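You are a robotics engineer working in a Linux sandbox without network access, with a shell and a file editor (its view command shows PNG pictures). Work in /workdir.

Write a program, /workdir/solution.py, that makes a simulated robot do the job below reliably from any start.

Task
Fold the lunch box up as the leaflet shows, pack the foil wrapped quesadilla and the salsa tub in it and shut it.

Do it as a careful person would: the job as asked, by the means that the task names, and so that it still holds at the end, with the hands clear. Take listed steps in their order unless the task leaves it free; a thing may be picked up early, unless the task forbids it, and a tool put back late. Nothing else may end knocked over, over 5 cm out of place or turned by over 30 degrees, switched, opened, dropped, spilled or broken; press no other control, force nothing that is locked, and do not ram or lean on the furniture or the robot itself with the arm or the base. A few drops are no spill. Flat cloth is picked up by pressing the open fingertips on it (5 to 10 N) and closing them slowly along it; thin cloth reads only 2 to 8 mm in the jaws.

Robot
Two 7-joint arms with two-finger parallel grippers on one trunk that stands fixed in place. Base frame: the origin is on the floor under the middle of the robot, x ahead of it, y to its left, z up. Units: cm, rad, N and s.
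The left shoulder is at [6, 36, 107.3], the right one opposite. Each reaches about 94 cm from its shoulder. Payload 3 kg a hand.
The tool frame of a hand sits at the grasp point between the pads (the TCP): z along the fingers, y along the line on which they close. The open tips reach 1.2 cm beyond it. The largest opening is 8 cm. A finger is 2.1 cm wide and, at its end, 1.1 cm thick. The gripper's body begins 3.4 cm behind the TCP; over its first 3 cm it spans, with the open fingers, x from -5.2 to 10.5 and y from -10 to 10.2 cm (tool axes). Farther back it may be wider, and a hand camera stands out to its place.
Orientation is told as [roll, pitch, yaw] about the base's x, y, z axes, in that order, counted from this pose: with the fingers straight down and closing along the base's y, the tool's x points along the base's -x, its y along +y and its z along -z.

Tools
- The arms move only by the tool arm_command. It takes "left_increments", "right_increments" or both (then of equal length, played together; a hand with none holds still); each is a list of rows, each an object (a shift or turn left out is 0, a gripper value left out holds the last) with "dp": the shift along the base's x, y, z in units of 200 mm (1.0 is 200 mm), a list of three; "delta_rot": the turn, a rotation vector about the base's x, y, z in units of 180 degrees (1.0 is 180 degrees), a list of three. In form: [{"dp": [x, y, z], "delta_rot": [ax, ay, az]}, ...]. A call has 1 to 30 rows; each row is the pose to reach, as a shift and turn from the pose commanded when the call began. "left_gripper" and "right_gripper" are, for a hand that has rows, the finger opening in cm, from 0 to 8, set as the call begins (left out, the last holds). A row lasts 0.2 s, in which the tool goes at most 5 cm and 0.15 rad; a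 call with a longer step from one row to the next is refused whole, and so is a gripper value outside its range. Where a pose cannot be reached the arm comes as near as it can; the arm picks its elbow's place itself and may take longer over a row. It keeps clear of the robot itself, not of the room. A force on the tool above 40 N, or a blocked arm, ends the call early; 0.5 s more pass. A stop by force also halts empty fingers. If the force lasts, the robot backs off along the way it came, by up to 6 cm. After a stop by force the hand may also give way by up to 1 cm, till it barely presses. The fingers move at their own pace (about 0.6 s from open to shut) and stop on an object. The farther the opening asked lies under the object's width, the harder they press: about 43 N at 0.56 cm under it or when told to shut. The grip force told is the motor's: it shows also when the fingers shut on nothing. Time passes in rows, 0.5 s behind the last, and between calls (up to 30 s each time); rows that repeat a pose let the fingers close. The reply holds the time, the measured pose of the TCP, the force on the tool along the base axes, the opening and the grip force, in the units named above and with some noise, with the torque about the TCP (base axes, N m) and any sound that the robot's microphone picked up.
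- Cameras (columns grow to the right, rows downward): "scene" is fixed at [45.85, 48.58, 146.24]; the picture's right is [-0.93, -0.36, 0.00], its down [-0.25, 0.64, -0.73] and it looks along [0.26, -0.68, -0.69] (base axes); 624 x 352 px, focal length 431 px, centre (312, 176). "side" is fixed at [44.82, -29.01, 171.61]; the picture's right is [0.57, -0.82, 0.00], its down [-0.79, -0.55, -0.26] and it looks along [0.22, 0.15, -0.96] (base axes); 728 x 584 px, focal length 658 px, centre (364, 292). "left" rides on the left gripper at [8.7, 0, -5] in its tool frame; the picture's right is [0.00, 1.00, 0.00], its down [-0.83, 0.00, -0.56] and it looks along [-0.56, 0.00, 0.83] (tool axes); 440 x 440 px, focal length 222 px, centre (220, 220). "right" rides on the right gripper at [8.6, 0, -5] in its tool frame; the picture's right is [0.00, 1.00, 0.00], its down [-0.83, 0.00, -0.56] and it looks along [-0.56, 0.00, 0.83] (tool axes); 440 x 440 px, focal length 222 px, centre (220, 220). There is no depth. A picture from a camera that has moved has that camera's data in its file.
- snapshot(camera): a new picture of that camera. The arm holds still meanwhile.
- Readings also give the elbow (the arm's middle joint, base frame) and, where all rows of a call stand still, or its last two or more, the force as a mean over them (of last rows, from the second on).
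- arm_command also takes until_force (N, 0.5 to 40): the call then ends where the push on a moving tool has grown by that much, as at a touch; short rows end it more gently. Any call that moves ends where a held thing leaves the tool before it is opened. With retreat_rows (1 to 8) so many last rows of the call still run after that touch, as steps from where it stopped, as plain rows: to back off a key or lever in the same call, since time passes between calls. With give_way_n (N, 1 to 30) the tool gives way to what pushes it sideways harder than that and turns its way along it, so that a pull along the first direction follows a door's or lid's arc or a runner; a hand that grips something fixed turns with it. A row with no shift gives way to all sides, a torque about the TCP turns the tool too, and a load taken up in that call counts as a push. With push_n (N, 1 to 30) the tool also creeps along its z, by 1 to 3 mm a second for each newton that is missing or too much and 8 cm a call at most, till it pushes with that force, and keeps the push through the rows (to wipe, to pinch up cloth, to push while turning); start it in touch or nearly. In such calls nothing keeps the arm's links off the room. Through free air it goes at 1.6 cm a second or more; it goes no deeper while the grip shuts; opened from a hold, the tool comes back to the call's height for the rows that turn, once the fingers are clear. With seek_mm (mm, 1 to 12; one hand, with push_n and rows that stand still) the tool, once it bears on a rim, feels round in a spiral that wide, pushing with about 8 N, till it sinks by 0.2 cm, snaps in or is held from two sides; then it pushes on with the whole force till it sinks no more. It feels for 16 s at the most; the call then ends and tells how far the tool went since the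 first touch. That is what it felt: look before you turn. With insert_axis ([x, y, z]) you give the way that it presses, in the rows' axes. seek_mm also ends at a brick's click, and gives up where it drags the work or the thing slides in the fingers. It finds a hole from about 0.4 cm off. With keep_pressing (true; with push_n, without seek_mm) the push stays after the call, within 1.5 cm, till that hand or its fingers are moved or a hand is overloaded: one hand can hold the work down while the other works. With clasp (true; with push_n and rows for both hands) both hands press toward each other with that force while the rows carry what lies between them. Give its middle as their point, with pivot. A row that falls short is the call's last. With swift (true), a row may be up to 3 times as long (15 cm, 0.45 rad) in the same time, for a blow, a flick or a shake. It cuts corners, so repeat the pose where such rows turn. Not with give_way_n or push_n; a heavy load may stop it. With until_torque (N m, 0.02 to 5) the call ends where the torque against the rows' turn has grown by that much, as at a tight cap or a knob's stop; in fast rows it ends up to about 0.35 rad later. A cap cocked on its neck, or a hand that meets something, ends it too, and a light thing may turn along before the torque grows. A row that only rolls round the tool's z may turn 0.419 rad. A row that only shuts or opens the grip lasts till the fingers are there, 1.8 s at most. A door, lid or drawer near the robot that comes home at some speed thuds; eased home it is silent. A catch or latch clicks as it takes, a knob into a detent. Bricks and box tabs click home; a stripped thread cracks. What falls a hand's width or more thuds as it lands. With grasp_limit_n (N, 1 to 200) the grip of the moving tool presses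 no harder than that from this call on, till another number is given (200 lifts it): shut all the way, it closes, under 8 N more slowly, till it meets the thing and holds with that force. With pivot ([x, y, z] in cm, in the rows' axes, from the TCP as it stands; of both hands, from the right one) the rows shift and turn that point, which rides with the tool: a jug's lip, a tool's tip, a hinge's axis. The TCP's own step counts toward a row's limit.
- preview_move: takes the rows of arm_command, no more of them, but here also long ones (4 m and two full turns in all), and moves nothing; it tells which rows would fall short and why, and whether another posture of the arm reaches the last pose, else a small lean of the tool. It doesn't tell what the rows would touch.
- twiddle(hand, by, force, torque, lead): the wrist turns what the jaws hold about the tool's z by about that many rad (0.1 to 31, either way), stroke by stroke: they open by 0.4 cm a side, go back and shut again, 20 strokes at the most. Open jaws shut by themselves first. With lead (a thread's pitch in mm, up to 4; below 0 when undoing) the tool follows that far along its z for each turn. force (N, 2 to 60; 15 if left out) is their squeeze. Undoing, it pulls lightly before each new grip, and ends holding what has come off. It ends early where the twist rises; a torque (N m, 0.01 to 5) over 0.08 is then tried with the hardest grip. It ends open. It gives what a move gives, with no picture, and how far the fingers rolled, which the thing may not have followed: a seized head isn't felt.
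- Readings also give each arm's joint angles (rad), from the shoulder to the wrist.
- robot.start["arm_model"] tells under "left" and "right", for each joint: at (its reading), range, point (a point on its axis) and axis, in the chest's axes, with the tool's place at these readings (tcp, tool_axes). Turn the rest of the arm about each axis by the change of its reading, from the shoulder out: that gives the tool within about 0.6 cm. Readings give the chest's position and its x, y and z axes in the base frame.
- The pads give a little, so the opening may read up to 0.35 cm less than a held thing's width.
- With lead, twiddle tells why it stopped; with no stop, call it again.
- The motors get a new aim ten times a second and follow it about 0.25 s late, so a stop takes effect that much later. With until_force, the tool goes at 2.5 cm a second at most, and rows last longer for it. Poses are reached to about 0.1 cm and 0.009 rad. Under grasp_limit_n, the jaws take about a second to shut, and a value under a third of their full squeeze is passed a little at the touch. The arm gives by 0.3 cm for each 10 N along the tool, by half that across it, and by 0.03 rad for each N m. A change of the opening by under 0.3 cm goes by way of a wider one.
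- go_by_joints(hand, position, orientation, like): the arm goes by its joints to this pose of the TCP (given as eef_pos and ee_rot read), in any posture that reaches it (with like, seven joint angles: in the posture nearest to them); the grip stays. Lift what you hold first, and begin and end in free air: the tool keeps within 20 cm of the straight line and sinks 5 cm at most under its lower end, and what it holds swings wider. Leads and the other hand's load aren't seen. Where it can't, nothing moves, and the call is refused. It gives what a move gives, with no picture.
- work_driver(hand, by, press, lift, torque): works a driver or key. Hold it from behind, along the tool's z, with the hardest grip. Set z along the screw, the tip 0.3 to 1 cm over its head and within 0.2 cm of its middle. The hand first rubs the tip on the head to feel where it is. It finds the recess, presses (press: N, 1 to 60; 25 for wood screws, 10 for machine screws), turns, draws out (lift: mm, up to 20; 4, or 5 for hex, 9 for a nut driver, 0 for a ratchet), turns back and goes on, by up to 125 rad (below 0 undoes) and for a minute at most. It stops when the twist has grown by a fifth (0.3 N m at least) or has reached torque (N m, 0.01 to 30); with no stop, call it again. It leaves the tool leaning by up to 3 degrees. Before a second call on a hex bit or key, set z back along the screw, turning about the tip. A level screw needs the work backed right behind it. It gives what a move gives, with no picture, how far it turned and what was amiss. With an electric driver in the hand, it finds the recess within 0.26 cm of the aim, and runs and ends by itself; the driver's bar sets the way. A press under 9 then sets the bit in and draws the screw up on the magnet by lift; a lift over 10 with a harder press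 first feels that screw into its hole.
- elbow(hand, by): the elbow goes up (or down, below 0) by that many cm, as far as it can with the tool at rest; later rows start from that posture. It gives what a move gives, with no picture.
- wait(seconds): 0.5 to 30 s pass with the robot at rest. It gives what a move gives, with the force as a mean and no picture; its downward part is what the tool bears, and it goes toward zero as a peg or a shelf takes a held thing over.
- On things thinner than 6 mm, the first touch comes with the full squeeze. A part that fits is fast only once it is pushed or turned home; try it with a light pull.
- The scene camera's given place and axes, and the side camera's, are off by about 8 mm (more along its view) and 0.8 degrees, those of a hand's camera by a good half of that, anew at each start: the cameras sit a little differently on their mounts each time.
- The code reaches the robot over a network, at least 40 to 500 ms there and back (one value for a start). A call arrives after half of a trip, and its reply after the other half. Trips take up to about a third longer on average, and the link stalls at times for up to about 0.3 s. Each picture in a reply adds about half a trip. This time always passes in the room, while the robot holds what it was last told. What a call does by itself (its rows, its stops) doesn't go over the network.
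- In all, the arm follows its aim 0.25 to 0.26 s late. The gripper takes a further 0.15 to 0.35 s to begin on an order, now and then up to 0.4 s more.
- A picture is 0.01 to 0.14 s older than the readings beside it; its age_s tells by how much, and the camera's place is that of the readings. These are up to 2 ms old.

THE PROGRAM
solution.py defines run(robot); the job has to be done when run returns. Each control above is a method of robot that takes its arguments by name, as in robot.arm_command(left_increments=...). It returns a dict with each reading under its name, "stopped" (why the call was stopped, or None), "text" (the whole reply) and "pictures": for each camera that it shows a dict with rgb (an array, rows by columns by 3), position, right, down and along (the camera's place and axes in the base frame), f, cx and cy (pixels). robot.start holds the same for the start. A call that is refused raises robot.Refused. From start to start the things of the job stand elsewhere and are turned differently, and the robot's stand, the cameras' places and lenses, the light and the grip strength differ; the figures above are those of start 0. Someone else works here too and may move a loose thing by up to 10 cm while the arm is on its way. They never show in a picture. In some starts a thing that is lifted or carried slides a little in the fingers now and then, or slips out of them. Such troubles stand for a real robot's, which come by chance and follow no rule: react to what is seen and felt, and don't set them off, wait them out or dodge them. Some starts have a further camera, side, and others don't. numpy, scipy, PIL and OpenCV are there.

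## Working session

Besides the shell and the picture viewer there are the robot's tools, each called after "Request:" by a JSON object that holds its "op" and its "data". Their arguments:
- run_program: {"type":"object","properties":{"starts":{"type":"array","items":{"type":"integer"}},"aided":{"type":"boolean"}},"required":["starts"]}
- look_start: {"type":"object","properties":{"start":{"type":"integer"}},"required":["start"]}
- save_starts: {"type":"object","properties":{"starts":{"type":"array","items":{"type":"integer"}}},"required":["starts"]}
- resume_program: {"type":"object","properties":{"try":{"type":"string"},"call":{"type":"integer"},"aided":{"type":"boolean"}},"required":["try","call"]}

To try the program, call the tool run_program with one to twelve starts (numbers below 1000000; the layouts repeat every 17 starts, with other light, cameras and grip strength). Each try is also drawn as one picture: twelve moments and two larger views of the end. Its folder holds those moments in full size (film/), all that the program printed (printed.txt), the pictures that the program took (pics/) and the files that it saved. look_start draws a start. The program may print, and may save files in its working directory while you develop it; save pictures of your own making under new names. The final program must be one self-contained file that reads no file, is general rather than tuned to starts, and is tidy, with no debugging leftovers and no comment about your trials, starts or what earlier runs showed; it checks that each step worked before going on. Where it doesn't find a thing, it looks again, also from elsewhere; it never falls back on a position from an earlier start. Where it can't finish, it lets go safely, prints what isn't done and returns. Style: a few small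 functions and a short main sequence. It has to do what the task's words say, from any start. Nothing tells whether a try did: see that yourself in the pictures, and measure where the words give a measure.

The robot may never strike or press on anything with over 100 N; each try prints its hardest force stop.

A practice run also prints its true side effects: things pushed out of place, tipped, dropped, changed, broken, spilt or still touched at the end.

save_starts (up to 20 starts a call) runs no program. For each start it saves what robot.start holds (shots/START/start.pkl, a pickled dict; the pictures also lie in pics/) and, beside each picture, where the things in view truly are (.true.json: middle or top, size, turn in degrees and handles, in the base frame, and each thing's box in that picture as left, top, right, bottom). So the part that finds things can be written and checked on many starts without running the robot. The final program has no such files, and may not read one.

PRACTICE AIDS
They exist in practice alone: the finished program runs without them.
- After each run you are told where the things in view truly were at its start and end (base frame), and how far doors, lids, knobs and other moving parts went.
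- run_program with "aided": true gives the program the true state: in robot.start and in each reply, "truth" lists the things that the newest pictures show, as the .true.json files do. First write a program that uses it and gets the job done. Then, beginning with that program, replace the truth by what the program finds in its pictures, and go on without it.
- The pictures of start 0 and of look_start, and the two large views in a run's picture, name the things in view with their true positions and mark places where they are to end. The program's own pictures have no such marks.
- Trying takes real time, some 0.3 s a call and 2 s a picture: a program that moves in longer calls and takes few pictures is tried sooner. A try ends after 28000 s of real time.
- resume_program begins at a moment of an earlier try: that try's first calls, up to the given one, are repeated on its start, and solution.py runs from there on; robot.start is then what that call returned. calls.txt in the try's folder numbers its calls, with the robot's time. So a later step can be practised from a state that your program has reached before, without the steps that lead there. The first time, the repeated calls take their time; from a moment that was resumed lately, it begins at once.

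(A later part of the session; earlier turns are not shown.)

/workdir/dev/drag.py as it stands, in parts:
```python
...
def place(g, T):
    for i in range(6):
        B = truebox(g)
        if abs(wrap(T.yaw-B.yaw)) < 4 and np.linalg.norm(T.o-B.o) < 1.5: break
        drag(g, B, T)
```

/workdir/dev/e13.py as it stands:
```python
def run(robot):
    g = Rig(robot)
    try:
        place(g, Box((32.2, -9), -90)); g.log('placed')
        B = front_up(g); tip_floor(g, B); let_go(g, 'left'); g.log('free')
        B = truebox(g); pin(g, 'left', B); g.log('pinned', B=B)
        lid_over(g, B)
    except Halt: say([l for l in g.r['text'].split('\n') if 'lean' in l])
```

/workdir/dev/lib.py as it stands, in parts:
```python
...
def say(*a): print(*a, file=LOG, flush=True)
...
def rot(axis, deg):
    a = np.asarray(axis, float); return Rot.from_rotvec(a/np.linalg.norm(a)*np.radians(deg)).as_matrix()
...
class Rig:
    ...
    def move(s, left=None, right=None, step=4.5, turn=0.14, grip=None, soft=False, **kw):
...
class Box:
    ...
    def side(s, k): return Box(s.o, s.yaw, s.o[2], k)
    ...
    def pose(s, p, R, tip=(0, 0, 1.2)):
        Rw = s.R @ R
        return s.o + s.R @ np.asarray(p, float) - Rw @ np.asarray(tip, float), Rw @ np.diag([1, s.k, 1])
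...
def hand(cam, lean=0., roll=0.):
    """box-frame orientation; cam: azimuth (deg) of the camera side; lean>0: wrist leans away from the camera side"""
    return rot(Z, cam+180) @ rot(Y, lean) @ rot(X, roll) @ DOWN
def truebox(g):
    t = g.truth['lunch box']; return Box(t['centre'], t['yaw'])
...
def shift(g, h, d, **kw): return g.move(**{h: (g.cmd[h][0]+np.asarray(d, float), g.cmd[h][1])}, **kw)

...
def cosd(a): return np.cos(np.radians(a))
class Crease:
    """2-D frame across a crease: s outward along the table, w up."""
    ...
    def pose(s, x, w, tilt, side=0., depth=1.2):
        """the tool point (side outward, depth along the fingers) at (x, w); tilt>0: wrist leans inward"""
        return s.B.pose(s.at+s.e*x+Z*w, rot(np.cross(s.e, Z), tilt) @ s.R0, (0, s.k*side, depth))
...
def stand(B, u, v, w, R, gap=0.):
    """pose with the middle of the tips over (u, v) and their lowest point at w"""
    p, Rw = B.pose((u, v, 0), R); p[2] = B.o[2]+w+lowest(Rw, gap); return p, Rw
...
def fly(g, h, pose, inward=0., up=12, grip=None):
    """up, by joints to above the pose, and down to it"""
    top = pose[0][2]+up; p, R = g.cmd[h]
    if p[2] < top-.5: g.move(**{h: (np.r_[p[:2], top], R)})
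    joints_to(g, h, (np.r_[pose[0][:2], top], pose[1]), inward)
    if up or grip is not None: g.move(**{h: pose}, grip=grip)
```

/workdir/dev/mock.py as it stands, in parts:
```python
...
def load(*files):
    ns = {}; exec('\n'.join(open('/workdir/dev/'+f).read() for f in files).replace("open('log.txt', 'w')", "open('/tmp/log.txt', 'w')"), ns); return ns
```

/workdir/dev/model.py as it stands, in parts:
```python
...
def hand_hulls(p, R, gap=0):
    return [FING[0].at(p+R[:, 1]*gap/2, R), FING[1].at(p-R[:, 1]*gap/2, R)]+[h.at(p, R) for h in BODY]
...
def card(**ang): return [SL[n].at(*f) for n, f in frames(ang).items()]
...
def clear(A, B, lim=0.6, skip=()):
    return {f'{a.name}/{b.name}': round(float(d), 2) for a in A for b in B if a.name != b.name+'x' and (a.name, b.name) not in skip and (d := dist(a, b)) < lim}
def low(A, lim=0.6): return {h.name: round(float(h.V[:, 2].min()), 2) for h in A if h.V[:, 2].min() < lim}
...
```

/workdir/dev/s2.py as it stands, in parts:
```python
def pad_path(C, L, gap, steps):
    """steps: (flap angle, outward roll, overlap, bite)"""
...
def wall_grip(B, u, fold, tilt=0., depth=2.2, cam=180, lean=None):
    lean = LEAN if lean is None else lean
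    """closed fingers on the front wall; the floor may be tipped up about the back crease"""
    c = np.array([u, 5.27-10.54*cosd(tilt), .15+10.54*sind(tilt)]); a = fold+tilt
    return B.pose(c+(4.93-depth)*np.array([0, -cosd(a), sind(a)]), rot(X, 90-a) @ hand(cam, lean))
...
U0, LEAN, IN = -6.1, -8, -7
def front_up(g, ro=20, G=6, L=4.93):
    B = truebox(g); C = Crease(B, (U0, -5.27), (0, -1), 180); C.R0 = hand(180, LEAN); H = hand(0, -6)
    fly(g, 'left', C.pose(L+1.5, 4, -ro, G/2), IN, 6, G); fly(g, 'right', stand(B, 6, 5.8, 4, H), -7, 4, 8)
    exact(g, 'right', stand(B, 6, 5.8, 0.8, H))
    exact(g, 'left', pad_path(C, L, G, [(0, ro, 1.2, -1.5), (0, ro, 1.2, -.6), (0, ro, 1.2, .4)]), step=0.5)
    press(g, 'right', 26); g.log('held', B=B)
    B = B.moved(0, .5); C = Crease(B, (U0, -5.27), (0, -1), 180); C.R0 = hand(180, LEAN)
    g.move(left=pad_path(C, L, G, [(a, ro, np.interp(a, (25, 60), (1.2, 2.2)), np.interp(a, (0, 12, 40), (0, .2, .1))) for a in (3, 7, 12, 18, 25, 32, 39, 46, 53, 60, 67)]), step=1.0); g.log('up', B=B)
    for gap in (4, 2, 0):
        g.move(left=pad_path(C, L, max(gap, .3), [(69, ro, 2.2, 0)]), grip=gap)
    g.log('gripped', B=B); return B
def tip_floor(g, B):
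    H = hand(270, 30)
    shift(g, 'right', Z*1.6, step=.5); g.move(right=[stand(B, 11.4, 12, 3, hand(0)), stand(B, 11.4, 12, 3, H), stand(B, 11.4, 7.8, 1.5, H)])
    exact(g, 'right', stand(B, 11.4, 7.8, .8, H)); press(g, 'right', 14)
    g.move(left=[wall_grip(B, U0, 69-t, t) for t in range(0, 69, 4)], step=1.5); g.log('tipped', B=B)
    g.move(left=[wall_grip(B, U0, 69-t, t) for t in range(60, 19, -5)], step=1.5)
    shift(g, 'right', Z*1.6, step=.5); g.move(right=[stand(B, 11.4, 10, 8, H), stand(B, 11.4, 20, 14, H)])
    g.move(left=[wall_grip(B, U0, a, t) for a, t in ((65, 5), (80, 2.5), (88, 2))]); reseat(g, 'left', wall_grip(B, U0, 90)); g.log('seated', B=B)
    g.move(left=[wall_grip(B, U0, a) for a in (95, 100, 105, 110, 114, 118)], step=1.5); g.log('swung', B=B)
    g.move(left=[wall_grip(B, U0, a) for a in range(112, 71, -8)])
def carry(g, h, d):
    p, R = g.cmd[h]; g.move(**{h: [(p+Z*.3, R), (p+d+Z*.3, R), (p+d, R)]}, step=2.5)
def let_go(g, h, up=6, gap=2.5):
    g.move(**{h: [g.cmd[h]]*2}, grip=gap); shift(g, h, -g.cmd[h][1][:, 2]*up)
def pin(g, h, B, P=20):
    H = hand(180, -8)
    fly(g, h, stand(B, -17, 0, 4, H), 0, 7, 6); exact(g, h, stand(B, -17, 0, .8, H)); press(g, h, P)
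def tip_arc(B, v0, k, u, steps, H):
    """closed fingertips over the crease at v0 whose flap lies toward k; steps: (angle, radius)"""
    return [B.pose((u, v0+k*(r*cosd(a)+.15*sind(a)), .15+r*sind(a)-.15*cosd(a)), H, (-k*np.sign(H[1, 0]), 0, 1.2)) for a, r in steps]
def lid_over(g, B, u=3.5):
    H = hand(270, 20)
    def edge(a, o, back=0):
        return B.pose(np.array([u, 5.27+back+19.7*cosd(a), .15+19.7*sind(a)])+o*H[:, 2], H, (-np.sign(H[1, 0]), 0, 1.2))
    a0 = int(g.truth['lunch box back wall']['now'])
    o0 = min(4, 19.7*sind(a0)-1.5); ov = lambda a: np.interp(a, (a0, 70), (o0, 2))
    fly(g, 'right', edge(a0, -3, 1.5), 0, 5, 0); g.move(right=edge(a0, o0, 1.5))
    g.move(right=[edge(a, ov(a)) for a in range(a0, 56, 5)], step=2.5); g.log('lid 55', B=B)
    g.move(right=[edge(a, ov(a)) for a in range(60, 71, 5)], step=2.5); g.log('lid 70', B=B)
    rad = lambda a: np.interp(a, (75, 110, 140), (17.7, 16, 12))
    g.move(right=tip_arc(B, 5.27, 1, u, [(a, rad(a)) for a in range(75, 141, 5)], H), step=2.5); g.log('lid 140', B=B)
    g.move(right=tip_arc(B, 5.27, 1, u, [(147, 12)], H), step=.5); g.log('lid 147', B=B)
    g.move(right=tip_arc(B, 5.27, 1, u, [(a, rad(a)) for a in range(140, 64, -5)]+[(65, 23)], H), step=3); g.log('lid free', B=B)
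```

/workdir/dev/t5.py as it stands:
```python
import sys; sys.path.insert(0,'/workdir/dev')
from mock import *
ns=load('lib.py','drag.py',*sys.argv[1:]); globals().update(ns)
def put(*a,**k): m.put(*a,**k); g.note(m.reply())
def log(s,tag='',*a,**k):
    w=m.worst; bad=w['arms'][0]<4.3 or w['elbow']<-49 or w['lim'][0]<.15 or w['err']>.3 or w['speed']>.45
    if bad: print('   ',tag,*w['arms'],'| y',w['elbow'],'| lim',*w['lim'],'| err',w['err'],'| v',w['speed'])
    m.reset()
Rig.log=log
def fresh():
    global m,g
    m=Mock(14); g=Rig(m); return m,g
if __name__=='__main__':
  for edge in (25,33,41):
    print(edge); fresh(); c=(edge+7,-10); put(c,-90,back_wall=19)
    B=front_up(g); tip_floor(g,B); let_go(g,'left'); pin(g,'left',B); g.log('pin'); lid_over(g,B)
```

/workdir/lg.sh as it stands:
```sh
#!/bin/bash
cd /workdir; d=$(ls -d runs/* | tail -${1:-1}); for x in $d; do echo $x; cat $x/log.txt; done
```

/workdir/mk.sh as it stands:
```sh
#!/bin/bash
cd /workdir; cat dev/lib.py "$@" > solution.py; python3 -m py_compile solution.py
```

Request:
{"op": "resume_program", "data": {"try": "049_start14", "call": 5, "aided": true}}

```text
start 14: the program ran to its end; ended at 30 s after 9 calls; force stops 0; side effects: none; picture: runs/051_start14/film.png
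truly, at the start (base frame, cm): lunch box middle [46.8, -7.0, 74.1], turned -74.0 degrees; foil wrapped quesadilla middle [40.9, -37.6, 74.8], turned -6.0 degrees; lunch box inside top [47.2, -6.9, 74.3], turned -74.0 degrees; salsa tub middle [51.3, -33.1, 75.0], turned -116.0 degrees; lunch box left wall top middle [43.0, 6.3, 74.1], turned to 0.0 degrees (shut 90.0, open 0.0); lunch box left outer wall middle [43.8, 3.5, 74.1], turned to -0.0 degrees (shut 90.0, open 0.0); lunch box left inner wall middle [42.2, 9.0, 74.1], turned to 0.0 degrees (shut 90.0, open 0.0); lunch box left front ear middle [36.6, 0.8, 74.1], turned to -0.0 degrees (shut 90.0, open 0.0); lunch box right inner wall middle [51.4, -22.9, 74.1], turned to 0.0 degrees (shut 90.0, open 0.0); lunch box left back ear middle [51.3, 5.0, 74.1], turned to 0.0 degrees (shut 90.0, open 0.0); lunch box right wall top middle [50.7, -20.2, 74.1], turned to 0.0 degrees (shut 90.0, open 0.0); lunch box right front ear middle [42.3, -19.0, 74.1], turned to -0.0 degrees (shut 90.0, open 0.0); lunch box front wall middle [39.4, -9.1, 74.1], turned to 0.0 degrees (shut 90.0, open 0.0); green lid middle [41.8, 21.2, 75.2], turned 90.0 degrees; lunch box right outer wall middle [49.9, -17.4, 74.1], turned to -0.0 degrees (shut 90.0, open 0.0); lunch box back wall middle [54.3, -4.8, 74.1], turned to -0.0 degrees (shut 90.0, open 0.0)
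truly, at the end (base frame, cm): lunch box middle [31.2, -9.6, 74.2], turned -92.0 degrees; foil wrapped quesadilla middle [40.9, -37.6, 74.8], turned -6.0 degrees; lunch box inside top [31.6, -9.7, 74.3], turned -92.0 degrees; salsa tub middle [51.3, -33.1, 75.0], turned -116.0 degrees; lunch box left front ear middle [24.0, 0.9, 74.2], turned to 0.0 degrees (shut 90.0, open 0.0); lunch box right back ear middle [38.4, -20.2, 74.1], turned to -0.0 degrees (shut 90.0, open 0.0); lunch box front wall middle [23.4, -9.3, 74.2], turned to 0.0 degrees (shut 90.0, open 0.0); lunch box back wall middle [39.0, -10.0, 74.1], turned to 0.0 degrees (shut 90.0, open 0.0); lunch box right outer wall middle [30.7, -20.5, 74.2], turned to 0.0 degrees (shut 90.0, open 0.0); lunch box left outer wall middle [31.7, 1.3, 74.1], turned to -0.0 degrees (shut 90.0, open 0.0); lunch box right wall top middle [30.6, -23.4, 74.2], turned to 0.5 degrees (shut 90.0, open 0.0); lunch box right lid wing middle [46.4, -19.3, 74.2], turned to 0.1 degrees (shut 90.0, open 0.0); lunch box left wall top middle [31.8, 4.1, 74.2], turned to 0.2 degrees (shut 90.0, open 0.0); lunch box lid middle [46.6, -10.3, 74.2], turned to 0.0 degrees (shut 90.0, open 0.0); lunch box right inner wall middle [30.5, -26.2, 74.2], turned to 0.0 degrees (shut 90.0, open 0.0); lunch box left inner wall middle [31.9, 7.0, 74.2], turned to 0.0 degrees (shut 90.0, open 0.0)
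truly, parts that move: lunch box left wall top turns from 90 (shut) to 0 (open) degrees: 0 at the start, 0 to 0.2 on the way, 0.2 at the end; lunch box left outer wall turns from 90 (shut) to 0 (open) degrees: -0 at the start, -0 to -0 on the way, -0 at the end; lunch box left inner wall turns from 90 (shut) to 0 (open) degrees: 0 at the start, 0 to 0 on the way, 0 at the end; lunch box left front ear turns from 90 (shut) to 0 (open) degrees: -0 at the start, -0 to -0 on the way, 0 at the end; lunch box right inner wall turns from 90 (shut) to 0 (open) degrees: 0 at the start, 0 to 0 on the way, 0 at the end; lunch box left back ear turns from 90 (shut) to 0 (open) degrees: 0 at the start, 0 to 0 on the way, 0 at the end; lunch box right wall top turns from 90 (shut) to 0 (open) degrees: 0 at the start, 0 to 0.5 on the way, 0.5 at the end; lunch box right front ear turns from 90 (shut) to 0 (open) degrees: -0 at the start, -0 to -0 on the way, 0 at the end
```

```bash
cd /workdir; ./lg.sh
```

```text
runs/051_start14
[0] placed: l[36.68 0.20 81.15] F[0.3 -0.2 -1.3] g0.00 r[35.33 -20.35 81.20] F[1.3 0.0 0.0] g0.00 |  @31.2,-9.6,-92
   NOTE left hand out of reach, approached as far as the arm can: row 13 (row 13: the arm would meet the robot's body; short by 0.6 cm and 0.0 rad)
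   short by [-1.45  0.1   0.03] q [ 0.14  0.68  0.88  2.51 -1.92  0.69  1.04]
[9] HALT: l[23.00 -2.99 75.05] F[0.3 0.2 -0.1] g6.00 r[36.83 -15.93 76.20] F[0.6 0.7 -0.3] g8.00 ql[0.1 0.7 0.9 2.5 -1.9 0.7 1.0] |  @31.2,-9.6,-92
[]
```

```bash
cd /workdir; sed -i 's/def front_up(g, ro=20, G=6, L=4.93)/def front_up(g, ro=17, G=7, L=4.93)/; s/for gap in (4, 2, 0):/for gap in (4.5, 2, 0):/' dev/s2.py; python3 dev/t5.py s2.py; ./mk.sh dev/drag.py dev/s2.py dev/e13.py
```

```text
25
    held 7.4 hand l7 | y -51.7 | lim 0.22 r 4 | err 0 | v 0.58
    tipped 6.3 hand fork | y -49.3 | lim 0.34 r 4 | err 0 | v 0.22
33
    held 7.4 hand l7 | y -51.7 | lim 0.4 r 4 | err 0 | v 0.2
41
    held 7.0 l7 fork | y -51.7 | lim 0.4 r 4 | err 0 | v 0.16
    lid 55 16.1 l7 hand | y -42.8 | lim 0.39 r 4 | err 0.8 | v 0.26
```

Request:
{"op": "resume_program", "data": {"try": "049_start14", "call": 5, "aided": true}}

```text
start 14: the program ran to its end; ended at 111 s after 56 calls; force stops 0; side effects: lunch left inner is still touched; picture: runs/052_start14/film.png
truly, at the start (base frame, cm): lunch box middle [46.8, -7.0, 74.1], turned -74.0 degrees; foil wrapped quesadilla middle [40.9, -37.6, 74.8], turned -6.0 degrees; lunch box inside top [47.2, -6.9, 74.3], turned -74.0 degrees; salsa tub middle [51.3, -33.1, 75.0], turned -116.0 degrees; lunch box left wall top middle [43.0, 6.3, 74.1], turned to 0.0 degrees (shut 90.0, open 0.0); lunch box left outer wall middle [43.8, 3.5, 74.1], turned to -0.0 degrees (shut 90.0, open 0.0); lunch box left inner wall middle [42.2, 9.0, 74.1], turned to 0.0 degrees (shut 90.0, open 0.0); lunch box left front ear middle [36.6, 0.8, 74.1], turned to -0.0 degrees (shut 90.0, open 0.0); lunch box right inner wall middle [51.4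, -22.9, 74.1], turned to 0.0 degrees (shut 90.0, open 0.0); lunch box left back ear middle [51.3, 5.0, 74.1], turned to 0.0 degrees (shut 90.0, open 0.0); lunch box right wall top middle [50.7, -20.2, 74.1], turned to 0.0 degrees (shut 90.0, open 0.0); lunch box right front ear middle [42.3, -19.0, 74.1], turned to -0.0 degrees (shut 90.0, open 0.0); lunch box front wall middle [39.4, -9.1, 74.1], turned to 0.0 degrees (shut 90.0, open 0.0); green lid middle [41.8, 21.2, 75.2], turned 90.0 degrees; lunch box right outer wall middle [49.9, -17.4, 74.1], turned to -0.0 degrees (shut 90.0, open 0.0); lunch box back wall middle [54.3, -4.8, 74.1], turned to -0.0 degrees (shut 90.0, open 0.0)
truly, at the end (base frame, cm): lunch box middle [31.4, -9.4, 74.2], turned -93.0 degrees; foil wrapped quesadilla middle [40.9, -37.6, 74.8], turned -6.0 degrees; lunch box inside top [31.8, -9.4, 74.3], turned -93.0 degrees; salsa tub middle [51.3, -33.1, 75.0], turned -116.0 degrees; lunch box left inner wall middle [32.2, 7.2, 74.1], turned to 0.3 degrees (shut 90.0, open 0.0); lunch box left wall top middle [32.1, 4.4, 74.1], turned to 0.1 degrees (shut 90.0, open 0.0); lunch box left outer wall middle [31.9, 1.5, 74.2], turned to -0.5 degrees (shut 90.0, open 0.0); lunch box tuck flap middle [42.2, -9.9, 90.7], turned to 1.2 degrees (shut 90.0, open 0.0); lunch box left back ear middle [38.0, 0.6, 76.4], turned to -1.1 degrees (shut 90.0, open 0.0); lunch box left front ear middle [25.4, 1.2, 76.2], turned to 0.0 degrees (shut 90.0, open 0.0); white lid middle [33.0, 21.2, 75.2], turned 90.0 degrees; lunch box left lid wing middle [40.4, -0.8, 83.9], turned to 0.2 degrees (shut 90.0, open 0.0); lunch box lid middle [40.0, -9.8, 83.8], turned to 1.3 degrees (shut 90.0, open 0.0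); lunch box right lid wing middle [39.5, -18.8, 83.9], turned to 1.0 degrees (shut 90.0, open 0.0); green lid middle [41.8, 21.2, 75.2], turned 90.0 degrees; lunch box back wall middle [37.5, -9.7, 76.6], turned to 70.5 degrees (shut 90.0, open 0.0)
truly, parts that move: lunch box left wall top turns from 90 (shut) to 0 (open) degrees: 0 at the start, -0.2 to 0.2 on the way, 0.1 at the end; lunch box left outer wall turns from 90 (shut) to 0 (open) degrees: -0 at the start, -0.5 to 0.5 on the way, -0.5 at the end; lunch box left inner wall turns from 90 (shut) to 0 (open) degrees: 0 at the start, 0 to 0.5 on the way, 0.3 at the end; lunch box left front ear turns from 90 (shut) to 0 (open) degrees: -0 at the start, -0 to -0 on the way, 0 at the end; lunch box right inner wall turns from 90 (shut) to 0 (open) degrees: 0 at the start, 0 to 0 on the way, 0 at the end; lunch box left back ear turns from 90 (shut) to 0 (open) degrees: 0 at the start, -3.5 to 0.4 on the way, -1.1 at the end; lunch box right wall top turns from 90 (shut) to 0 (open) degrees: 0 at the start, 0 to 0.5 on the way, 0.5 at the end; lunch box right front ear turns from 90 (shut) to 0 (open) degrees: -0 at the start, -0 to -0 on the way, 0 at the end
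```

```bash
cd /workdir; ./lg.sh
```

```text
runs/052_start14
[0] placed: l[36.68 0.20 81.15] F[0.3 -0.2 -1.3] g0.00 r[35.33 -20.35 81.20] F[1.3 0.0 0.0] g0.00 |  @31.2,-9.6,-92
[13] held: l[-6.33 -6.52 0.96] F[-0.4 0.4 0.5] g7.00 r[6.18 5.92 1.54] F[-0.1 -0.5 27.4] g7.96 e[0.05 0.08 0.98] 0.2d ql[0.2 0.7 0.8 2.5 -1.9 0.6 1.0] |  @31.9,-9.8,-93
[14] up: l[-6.21 -3.92 4.40] F[0.5 -4.5 0.7] g7.06 e[0.05 -0.27 -0.19] 0.3d r[6.20 5.57 1.54] F[0.1 2.3 24.3] g7.96 e[0.07 0.23 0.98] 1.0d ql[0.1 0.6 0.8 2.5 -1.7 0.5 0.8] | FW=55 RBE=1 RLW=1 ROW=1 @32.2,-9.7,-95
[17] gripped: l[-6.18 -6.44 3.92] F[4.1 9.2 9.7] g0.32 e[0.09 0.30 0.14] 2.0d r[6.09 5.45 1.53] F[-1.1 0.3 26.9] g7.97 e[-0.05 0.10 0.97] 0.2d ql[0.1 0.6 0.9 2.5 -1.8 0.6 0.9] | FW=67 RBE=1 RLW=1 ROW=1 @31.9,-9.7,-93
[26] tipped: l[-6.28 -0.48 13.55] F[-1.3 -2.3 -0.1] g0.25 e[-0.02 -0.40 -0.03] 0.5d r[11.36 8.51 1.73] F[-1.4 -1.9 15.0] g7.97 e[-0.26 0.25 0.31] 0.9d | BW=63 FW=6 LID=1 RBE=1 RLW=1 ROW=1 @34.8,-9.5,-93 tilt64
[34] seated: l[-6.18 -5.36 4.13] F[-0.7 -0.0 3.6] g0.28 r[11.34 20.62 15.12] F[-0.1 -0.5 -0.6] g7.97 e[-0.06 0.02 -0.37] 0.3d | BW=21 FW=88 RBE=1? RLW=1 @31.7,-9.4,-92
[35] swung: l[-6.22 -3.46 3.72] F[0.0 -0.4 3.7] g0.28 r[11.33 20.63 15.12] F[-0.4 1.3 -0.9] g7.97 e[-0.07 0.03 -0.37] 0.3d | BW=22 FW=117 RBE=1? RLW=1 @31.7,-9.4,-92
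[38] free: l[23.71 -2.00 83.65] F[0.2 -0.2 -0.2] g2.46 e[0.07 0.23 0.12] 0.2d r[51.93 -21.67 89.10] F[0.7 -0.2 0.2] g7.97 e[0.04 0.06 -0.39] 0.4d | BW=23 FW=58 RBE=1 RLW=1 @31.6,-9.4,-92
   J left [ 0.73 -0.04  0.12  2.82  0.37  0.28 -1.1 ] like [ 0.94 -0.05 -0.09  2.83  0.34  0.28 -1.09] None
[47] pinned: l[-17.36 0.27 1.59] F[0.9 -2.5 19.8] g5.99 e[-0.13 0.47 0.66] 0.3d r[11.59 20.76 15.11] F[-0.1 -1.0 -0.2] g7.97 e[-0.02 0.05 -0.38] 0.3d | BW=23? FW=58 RBE=1? RLW=1 @31.6,-9.4,-92
[52] lid 55: l[-17.37 0.25 1.59] F[-0.2 -1.4 20.1] g5.99 e[-0.14 0.45 0.66] 0.5d r[3.52 17.80 13.81] F[-0.8 -0.0 -1.2] g0.02 | BW=48 FW=58? LID=6 RBE=1? RLW=1 TF=1 @31.4,-9.4,-93
[53] lid 70: l[-17.37 0.25 1.59] F[-0.7 -1.7 19.8] g5.99 e[-0.14 0.45 0.66] 0.5d r[3.66 12.75 17.53] F[-0.3 1.5 -0.3] g0.02 e[0.16 0.07 -0.04] 0.2d | BW=63 FW=58? LID=9 RBE=1? RLW=1 TF=2 @31.4,-9.4,-93
[54] lid 140: l[-17.37 0.25 1.59] F[1.7 -2.5 20.0] g5.99 e[-0.14 0.45 0.66] 0.5d r[3.46 -2.53 8.73] F[0.9 -0.1 0.7] g0.02 | BW=135 FW=58 LID=8 RBE=1? RLW=1 TF=1 @31.4,-9.4,-93
[55] lid 147: l[-17.37 0.25 1.59] F[0.2 -2.3 18.7] g5.99 e[-0.14 0.45 0.66] 0.5d r[3.49 -3.31 7.56] F[-0.9 1.9 1.5] g0.02 | BW=138 FW=58 LBE=-4 LID=14 RBE=1? RLW=1 TF=1 @31.4,-9.4,-93
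[56] lid free: l[-17.37 0.26 1.59] F[-0.0 -2.4 19.3] g5.99 e[-0.14 0.46 0.66] 0.4d r[3.61 16.43 21.95] F[-0.1 0.3 -0.8] g0.02 e[0.11 -0.05 0.23] 0.2d | BW=70 FW=58? LBE=-1 LID=1 RBE=1? RLW=1 TF=1 @31.4,-9.4,-93
```

```bash
cd /workdir; python3 - <<'E'
s=open('dev/s2.py').read()
i=s.index("    shift(g, 'right', Z*1.6, step=.5); g.move(right=[stand(B, 11.4, 10, 8, H)"); j=s.index("def carry")
s=s[:i]+"""    g.move(left=[wall_grip(B, U0, 69-t, t) for t in (12, 6, 3, 1.5)], step=1); g.log('down', B=B)
    C = Crease(B, (U0, -5.27), (0, -1), 180); C.R0 = hand(180, LEAN)
    path = lambda A: pad_path(C, 4.93, 3, [(a, np.interp(a, (70, 110), (20, 0)), np.interp(a, (70, 110), (2, 1.1)), 0) for a in A])
    g.move(left=path([68, 68]), grip=3); g.move(left=path(range(76, 137, 6)), step=1); g.log('over', B=B)
    g.move(left=path([141]), step=.3); g.log('over more', B=B)
    g.move(left=path(range(130, 69, -10))); shift(g, 'left', Z*6)
    shift(g, 'right', Z*1.6, step=.5); g.move(right=[stand(B, 11.4, 10, 8, H), stand(B, 11.4, 20, 14, H)]); g.log('free', B=B)
"""+s[j:]
s=s.replace("""def pin(g, h, B, P=20):
    H = hand(180, -8)
    fly(g, h, stand(B, -17, 0, 4, H), 0, 7, 6)""","""def pin(g, h, B, P=20, inward=0):
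    H = hand(180, -8)
    fly(g, h, stand(B, -17, 0, 4, H), inward, 7, 6)""")
s=s.replace("""    g.move(right=tip_arc(B, 5.27, 1, u, [(147, 12)], H), step=.5); g.log('lid 147', B=B)""","""    g.move(right=tip_arc(B, 5.27, 1, u, [(146, 12)], H), step=.5); g.log('lid 147', B=B)""")
s+='''
def unpin(g, h): shift(g, h, Z*1.6, step=.5); shift(g, h, Z*9)
def take_wall(g, h, B, lean, u=-5.3, inward=0):
    """B is mirrored so that this hand is on its left"""
    P = lambda a, d=2.2: wall_grip(B, u, a, depth=d, lean=lean)
    fly(g, h, P(88, -2), inward, 2, 4.5); g.move(**{h: P(88)}, step=2)
    g.move(**{h: [P(88)]*2}, grip=0); g.log('taken', B=B)
def to_work(g, T):
    B = truebox(g); take_wall(g, 'left', B, -4, inward=-7)
    P = lambda b, z: (lambda p, R: (p+Z*z, R))(*wall_grip(b, -5.3, 88, lean=-4))
    g.move(left=[P(B, .4), P(T, .4)], step=2.5); g.move(left=P(T, 0), step=.3); let_go(g, 'left'); g.log('carried', B=T)
def ear_frame(s, wall, a):
    R = rot(X, s*wall); c = np.array([8, s*5.27, .15]); return c, R @ rot(-Y, a)
def ear_pose(B, s, wall, a, r, z, H, gap):
    c, R = ear_frame(s, wall, a); n = R[:, 2]; q = c+R @ [r, s*z, -.15]
    V = np.array([(x, 0 if gap else y*(1.1+.41*d), -d) for x in (-1, 1) for y in (-1, 1) for d in (0, 2)]) @ H.T
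    return B.pose(q-n*(V @ n).max(), H, (0, -np.sign(H[:, 1] @ n)*gap/2, 1.2))
def ears(g, h, B, top=135, inward=0):
    def back(a):
        H = hand(-np.interp(a, (0, 85), (0, 85)), -np.interp(a, (0, 60, 110), (22, 15, 5)), np.interp(a, (0, 60, 110), (5, 10, 18)))
        return ear_pose(B, 1, 72+10*cosd(a)*(a > 0), a, np.interp(a, (80, 100), (3.6, 3.9)), 2.2, H, 7)
    p, R = back(-18); fly(g, h, (p+B.R @ [8, 0, 10], R), inward, 0, 7)
    g.move(**{h: [(p+B.R @ [5, 0, 3], R), (p+B.R @ [3, 0, 0], R), (p, R)]}, step=3); g.log('behind', B=B)
    g.move(**{h: [back(a) for a in range(-10, 51, 10)]}, step=1.2); g.log('back 50', B=B)
    g.move(**{h: [back(a) for a in range(60, 91, 10)]}, step=1.2); g.log('back 90', B=B)
    g.move(**{h: [back(a) for a in range(100, top+1, 5)]}, step=1.2); g.log('back top', B=B)
    p, R = back(70); g.move(**{h: [back(a) for a in range(130, 69, -10)]+[(p+B.R @ [0, -1, 6], R)]}, step=2); g.log('back free', B=B)
    H = hand(270, 5, 20); front = lambda a: ear_pose(B, -1, 80+10*cosd(a)*(a > 0), a, 3.2, 2.0, H, 0)
    p, R = front(0); p = p+B.R @ [0, -1.2, 0]
    g.move(**{h: [(p+Z*6, R), (p, R)]+[front(a) for a in range(0, 51, 10)]}, grip=0, step=1.5); g.log('front 50', B=B)
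    g.move(**{h: [front(a) for a in range(60, 91, 10)]}, step=1.2); g.log('front 90', B=B)
    g.move(**{h: [front(a) for a in range(100, top+1, 5)]}, step=1.2); g.log('front top', B=B)
    p, R = front(70); g.move(**{h: [front(a) for a in range(130, 69, -10)]+[(p+Z*6, R)]}, step=2); g.log('front free', B=B)
'''
open('dev/s2.py','w').write(s)
s=open('dev/t5.py').read()
s=s[:s.index("    B=front_up")]+"""    B=front_up(g); tip_floor(g,B); pin(g,'left',B); g.log('pin'); lid_over(g,B); unpin(g,'left'); T=Box((50,-10),-90); to_work(g,T); put((50,-10),-90)
    pin(g,'left',T); g.log('pin'); ears(g,'right',T,inward=6); unpin(g,'left'); pin(g,'right',T.side(-1),inward=6); g.log('pin'); ears(g,'left',T.side(-1))
"""
open('dev/t5.py','w').write(s)
E
python3 dev/t5.py s2.py
```

```text
25
    held 7.4 hand l7 | y -51.7 | lim 0.22 r 4 | err 0 | v 0.58
    tipped 6.3 hand fork | y -49.3 | lim 0.34 r 4 | err 0 | v 0.22
    carried -1.0 l7 hand | y -42.1 | lim 0.53 l 4 | err 0 | v 0.07
    pin -1.2 l7 hand | y -42.1 | lim 0.68 l 4 | err 0 | v 0.09
    back 90 2.3 hand fork | y -38.9 | lim 0.64 r 4 | err 0 | v 0.11
    back top 0.8 hand fork | y -38.9 | lim 0.64 r 4 | err 0 | v 0.05
    back free 0.9 hand fork | y -38.9 | lim 0.64 r 4 | err 0 | v 0.1
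    front 50 2.4 hand fork | y -38.9 | lim 0.62 l 4 | err 0 | v 0.06
33
    held 7.4 hand l7 | y -51.7 | lim 0.4 r 4 | err 0 | v 0.2
    back 90 2.3 hand fork | y -38.9 | lim 0.64 r 4 | err 0 | v 0.11
    back top 0.8 hand fork | y -38.9 | lim 0.64 r 4 | err 0 | v 0.05
    back free 0.9 hand fork | y -38.9 | lim 0.64 r 4 | err 0 | v 0.1
    front 50 2.4 hand fork | y -38.9 | lim 0.62 l 4 | err 0 | v 0.06
41
    held 7.0 l7 fork | y -51.7 | lim 0.4 r 4 | err 0 | v 0.16
    lid 55 16.1 l7 hand | y -42.8 | lim 0.39 r 4 | err 0.8 | v 0.26
    back 90 2.3 hand fork | y -38.9 | lim 0.64 r 4 | err 0 | v 0.11
    back top 0.8 hand fork | y -38.9 | lim 0.64 r 4 | err 0 | v 0.05
    back free 0.9 hand fork | y -38.9 | lim 0.64 r 4 | err 0 | v 0.1
    front 50 2.4 hand fork | y -38.9 | lim 0.62 l 4 | err 0 | v 0.06
```

```bash
cd /workdir; python3 - <<'E'
s=open('dev/s2.py').read()
s=s.replace("    B = truebox(g); take_wall(g, 'left', B, -4, inward=-7)\n","    B = truebox(g); fly(g, 'right', (np.array([50, -32, 98.]), rot(Z, -90) @ hand(0)), 6, 0); take_wall(g, 'left', B, -4, inward=-7)\n")
s=s.replace("    H = hand(180, -8)\n    fly(g, h, stand(B, -17,","    H = hand(180, -10)\n    fly(g, h, stand(B, -17,")
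open('dev/s2.py','w').write(s)
E
for i in 0 -3; do sed -i -E "s/T.side\(-1\),inward=-?[0-9]+/T.side(-1),inward=$i/" dev/t5.py; python3 dev/t5.py s2.py | head -9; done
```

```text
25
    held 7.4 hand l7 | y -51.7 | lim 0.22 r 4 | err 0 | v 0.58
    tipped 6.3 hand fork | y -49.3 | lim 0.34 r 4 | err 0 | v 0.22
    lid 140 3.7 l6 hand | y -44.0 | lim 0.28 r 4 | err 0 | v 0.05
    lid free 3.7 l6 hand | y -44.0 | lim 0.28 r 4 | err 0 | v 0.07
    back top 3.3 hand fork | y -44.2 | lim 0.56 r 4 | err 0 | v 0.05
    back free 2.8 hand fork | y -44.2 | lim 0.56 r 4 | err 0 | v 0.1
    front 50 3.4 hand fork | y -44.2 | lim 0.56 r 4 | err 0 | v 0.06
33
25
    held 7.4 hand l7 | y -51.7 | lim 0.22 r 4 | err 0 | v 0.58
    tipped 6.3 hand fork | y -49.3 | lim 0.34 r 4 | err 0 | v 0.22
    lid 140 3.7 l6 hand | y -44.0 | lim 0.28 r 4 | err 0 | v 0.05
    lid free 3.7 l6 hand | y -44.0 | lim 0.28 r 4 | err 0 | v 0.07
    pin 16.6 l7 hand | y -51.3 | lim 0.45 r 4 | err 0 | v 0.16
    behind 21.5 l6 fork | y -51.3 | lim 0.52 r 4 | err 0 | v 0.06
    back 50 12.5 hand fork | y -51.3 | lim 0.52 r 4 | err 0 | v 0.11
    back 90 9.5 hand fork | y -51.3 | lim 0.52 r 4 | err 0 | v 0.11
```

```bash
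cd /workdir; cat > dev/t7.py <<'E'
import sys; sys.path.insert(0,'/workdir/dev')
import model as M
from mock import *
ns=load('lib.py','drag.py','s2.py'); globals().update(ns)
B=Box((0,0),0,0)
for G in (7,4):
  print(G)
  for a in (-18,0,20,40,60,80,100,120,135):
    H = hand(-np.interp(a, (0, 85), (0, 85)), -np.interp(a, (0, 60, 110), (22, 15, 5)), np.interp(a, (0, 60, 110), (5, 10, 18)))
    th=72+10*cosd(a)*(a > 0); p,R=ear_pose(B, 1, th, a, np.interp(a, (80, 100), (3.6, 3.9)), 2.2, H, G)
    A=M.hand_hulls(p,R,G); print(a,p,M.clear(A,M.card(FW=78,BW=th,RBE=max(a,0)),.9),M.low(A))
E
python3 dev/t7.py
```

```text
7
-18 [11.69  4.48  3.01] {'body/RLW': 0.21, 'bbox/RLW': 0.85} {}
0 [12.16  3.21  3.43] {'f-/RBE': 0.05, 'body/RLW': 0.56} {}
20 [10.83  1.28  3.98] {'f-/RBE': 0.0, 'body/RLW': 0.79} {}
40 [9.16 0.69 4.32] {'f-/RBE': 0.0} {}
60 [7.39 0.8  4.7 ] {'f-/RBE': -0.0} {}
80 [5.77 1.6  5.18] {'f-/RBE': 0.0} {}
100 [4.72 1.81 5.66] {'f-/RBE': 0.0} {}
120 [3.7  2.26 5.84] {'f-/RBE': -0.0} {}
135 [2.89 2.73 5.77] {'f-/RBE': 0.0} {}
4
-18 [11.65  5.97  2.89] {'body/RLW': 0.21, 'bbox/RLW': -0.19} {}
0 [12.11  4.7   3.31] {'f-/RBE': 0.05, 'body/RLW': 0.56, 'bbox/RLW': 0.75} {}
20 [11.28  2.7   3.82] {'f-/RBE': 0.0, 'body/RLW': 0.79, 'bbox/RLW': 0.46} {}
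40 [10.06  1.87  4.11] {'f-/RBE': 0.0, 'bbox/RLW': 0.67} {}
60 [8.64 1.6  4.45] {'f-/RBE': -0.0} {}
80 [7.19 1.91 4.84] {'f-/RBE': -0.0} {}
100 [6.15 1.99 5.24] {'f-/RBE': 0.0} {}
120 [5.11 2.43 5.38] {'f-/RBE': -0.0} {}
135 [4.31 2.89 5.31] {'f-/RBE': 0.0, 'bbox/RLW': 0.84} {}
```

```bash
cd /workdir; python3 - <<'E'
s=open('dev/s2.py').read()
s=s.replace("def pin(g, h, B, P=20, inward=0):\n    H = hand(180, -10)","def pin(g, h, B, P=20, inward=0):\n    H = hand(180, -8)")
s=s.replace("    def back(a):","    def back(a, G=7):").replace("2.2, H, 7)","2.2, H, G)")
s=s.replace("    g.move(**{h: [back(a) for a in range(60, 91, 10)]}, step=1.2); g.log('back 90', B=B)","    g.move(**{h: [back(52, 7), back(54, 6), back(56, 4.5)]+[back(a, 4) for a in range(60, 91, 10)]}, step=1.2, grip=4); g.log('back 90', B=B)")
s=s.replace("[back(a) for a in range(100, top+1, 5)]","[back(a, 4) for a in range(100, top+1, 5)]").replace("p, R = back(70); g.move(**{h: [back(a) for a in range(130, 69, -10)]+[(p+B.R @ [0, -1, 6], R)]}","p, R = back(70, 4); g.move(**{h: [back(a, 4) for a in range(130, 69, -10)]+[(p+B.R @ [1, -1, 6], R)]}")
open('dev/s2.py','w').write(s)
open('dev/e13.py','w').write('''def run(robot):
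    g = Rig(robot)
    try:
        place(g, Box((32.2, -9), -90)); g.log('placed')
        B = front_up(g); tip_floor(g, B)
        B = truebox(g); pin(g, 'left', B, inward=-5); g.log('pinned', B=B)
        lid_over(g, B); unpin(g, 'left'); T = Box((50, -10), -90); to_work(g, T)
        B = truebox(g); pin(g, 'left', B); g.log('pinned', B=B); ears(g, 'right', B, inward=6); unpin(g, 'left'); g.log('ears')
    except Halt: say([l for l in g.r['text'].split('\\n') if 'lean' in l])
''')
E
sed -i -E "s/T.side\(-1\),inward=-?[0-9]+/T.side(-1),inward=0/; s/pin\(g,'left',B\)/pin(g,'left',B,inward=-5)/" dev/t5.py; python3 dev/t5.py s2.py; ./mk.sh dev/drag.py dev/s2.py dev/e13.py
```

```text
25
    held 7.4 hand l7 | y -51.7 | lim 0.22 r 4 | err 0 | v 0.58
    tipped 6.3 hand fork | y -49.3 | lim 0.34 r 4 | err 0 | v 0.22
    pin 19.5 hand hand | y -47.8 | lim 0.0 l 1 | err 0 | v 0.79
    lid 55 14.3 fork hand | y -46.8 | lim 0.0 l 1 | err 0 | v 0.08
    lid 70 12.9 l7 hand | y -41.9 | lim 0.0 l 1 | err 0 | v 0.06
    lid 140 5.7 l7 hand | y -44.0 | lim 0.0 l 1 | err 0 | v 0.05
    lid 147 5.6 l7 hand | y -40.3 | lim 0.0 l 1 | err 0 | v 0.01
    lid free 5.7 l7 hand | y -44.0 | lim 0.0 l 1 | err 0 | v 0.07
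    taken 15.1 l7 hand | y -45.4 | lim 0.01 l 1 | err 0 | v 0.35
33
    held 7.4 hand l7 | y -51.7 | lim 0.4 r 4 | err 0 | v 0.2
41
    held 7.0 l7 fork | y -51.7 | lim 0.4 r 4 | err 0 | v 0.16
    lid 55 16.1 l7 hand | y -42.8 | lim 0.39 r 4 | err 0.8 | v 0.26
```

Request:
{"op": "resume_program", "data": {"try": "049_start14", "call": 5, "aided": true}}

```text
start 14: the program ran to its end; ended at 162 s after 84 calls; force stops 0; side effects: none; picture: runs/053_start14/film.png
truly, at the start (base frame, cm): lunch box middle [46.8, -7.0, 74.1], turned -74.0 degrees; foil wrapped quesadilla middle [40.9, -37.6, 74.8], turned -6.0 degrees; lunch box inside top [47.2, -6.9, 74.3], turned -74.0 degrees; salsa tub middle [51.3, -33.1, 75.0], turned -116.0 degrees; lunch box left wall top middle [43.0, 6.3, 74.1], turned to 0.0 degrees (shut 90.0, open 0.0); lunch box left outer wall middle [43.8, 3.5, 74.1], turned to -0.0 degrees (shut 90.0, open 0.0); lunch box left inner wall middle [42.2, 9.0, 74.1], turned to 0.0 degrees (shut 90.0, open 0.0); lunch box left front ear middle [36.6, 0.8, 74.1], turned to -0.0 degrees (shut 90.0, open 0.0); lunch box right inner wall middle [51.4, -22.9, 74.1], turned to 0.0 degrees (shut 90.0, open 0.0); lunch box left back ear middle [51.3, 5.0, 74.1], turned to 0.0 degrees (shut 90.0, open 0.0); lunch box right wall top middle [50.7, -20.2, 74.1], turned to 0.0 degrees (shut 90.0, open 0.0); lunch box right front ear middle [42.3, -19.0, 74.1], turned to -0.0 degrees (shut 90.0, open 0.0); lunch box front wall middle [39.4, -9.1, 74.1], turned to 0.0 degrees (shut 90.0, open 0.0); green lid middle [41.8, 21.2, 75.2], turned 90.0 degrees; lunch box right outer wall middle [49.9, -17.4, 74.1], turned to -0.0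 degrees (shut 90.0, open 0.0); lunch box back wall middle [54.3, -4.8, 74.1], turned to -0.0 degrees (shut 90.0, open 0.0)
truly, at the end (base frame, cm): lunch box middle [34.5, -9.0, 74.2], turned -100.0 degrees; foil wrapped quesadilla middle [40.9, -37.6, 74.8], turned -6.0 degrees; lunch box inside top [34.9, -9.1, 74.3], turned -100.0 degrees; salsa tub middle [51.3, -33.1, 75.0], turned -116.0 degrees; lunch box right back ear middle [37.8, -18.4, 77.4], turned to 73.1 degrees (shut 90.0, open 0.0); lunch box right outer wall middle [32.5, -19.7, 74.1], turned to -0.0 degrees (shut 90.0, open 0.0); lunch box right wall top middle [32.0, -22.6, 74.2], turned to 0.4 degrees (shut 90.0, open 0.0); lunch box right front ear middle [25.4, -17.8, 75.4], turned to -1.3 degrees (shut 90.0, open 0.0); lunch box right inner wall middle [31.5, -25.4, 74.2], turned to 0.0 degrees (shut 90.0, open 0.0); lunch box left inner wall middle [37.4, 7.3, 74.2], turned to 0.2 degrees (shut 90.0, open 0.0); lunch box left wall top middle [36.9, 4.6, 74.2], turned to -0.2 degrees (shut 90.0, open 0.0); lunch box right lid wing middle [43.8, -19.8, 82.6], turned to 11.9 degrees (shut 90.0, open 0.0); lunch box left outer wall middle [36.4, 1.7, 74.2], turned to 0.0 degrees (shut 90.0, open 0.0); lunch box left back ear middle [42.9, -0.1, 76.1], turned to -0.3 degrees (shut 90.0, open 0.0); lunch box left lid wing middle [47.3, -2.1, 82.4], turned to 0.1 degrees (shut 90.0, open 0.0); lunch box left front ear middle [29.1, 2.4, 75.4], turned to 0.0 degrees (shut 90.0, open 0.0)
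truly, parts that move: lunch box left wall top turns from 90 (shut) to 0 (open) degrees: 0 at the start, -0.2 to 1.2 on the way, -0.2 at the end; lunch box left outer wall turns from 90 (shut) to 0 (open) degrees: -0 at the start, -0.4 to 2.7 on the way, 0 at the end; lunch box left inner wall turns from 90 (shut) to 0 (open) degrees: 0 at the start, -0.3 to 0.6 on the way, 0.2 at the end; lunch box left front ear turns from 90 (shut) to 0 (open) degrees: -0 at the start, -0 to -0 on the way, 0 at the end; lunch box right inner wall turns from 90 (shut) to 0 (open) degrees: 0 at the start, 0 to 0 on the way, 0 at the end; lunch box left back ear turns from 90 (shut) to 0 (open) degrees: 0 at the start, -3.1 to 0.2 on the way, -0.3 at the end; lunch box right wall top turns from 90 (shut) to 0 (open) degrees: 0 at the start, 0 to 0.5 on the way, 0.4 at the end; lunch box right front ear turns from 90 (shut) to 0 (open) degrees: -0 at the start, -1.3 to 0.4 on the way, -1.3 at the end
```

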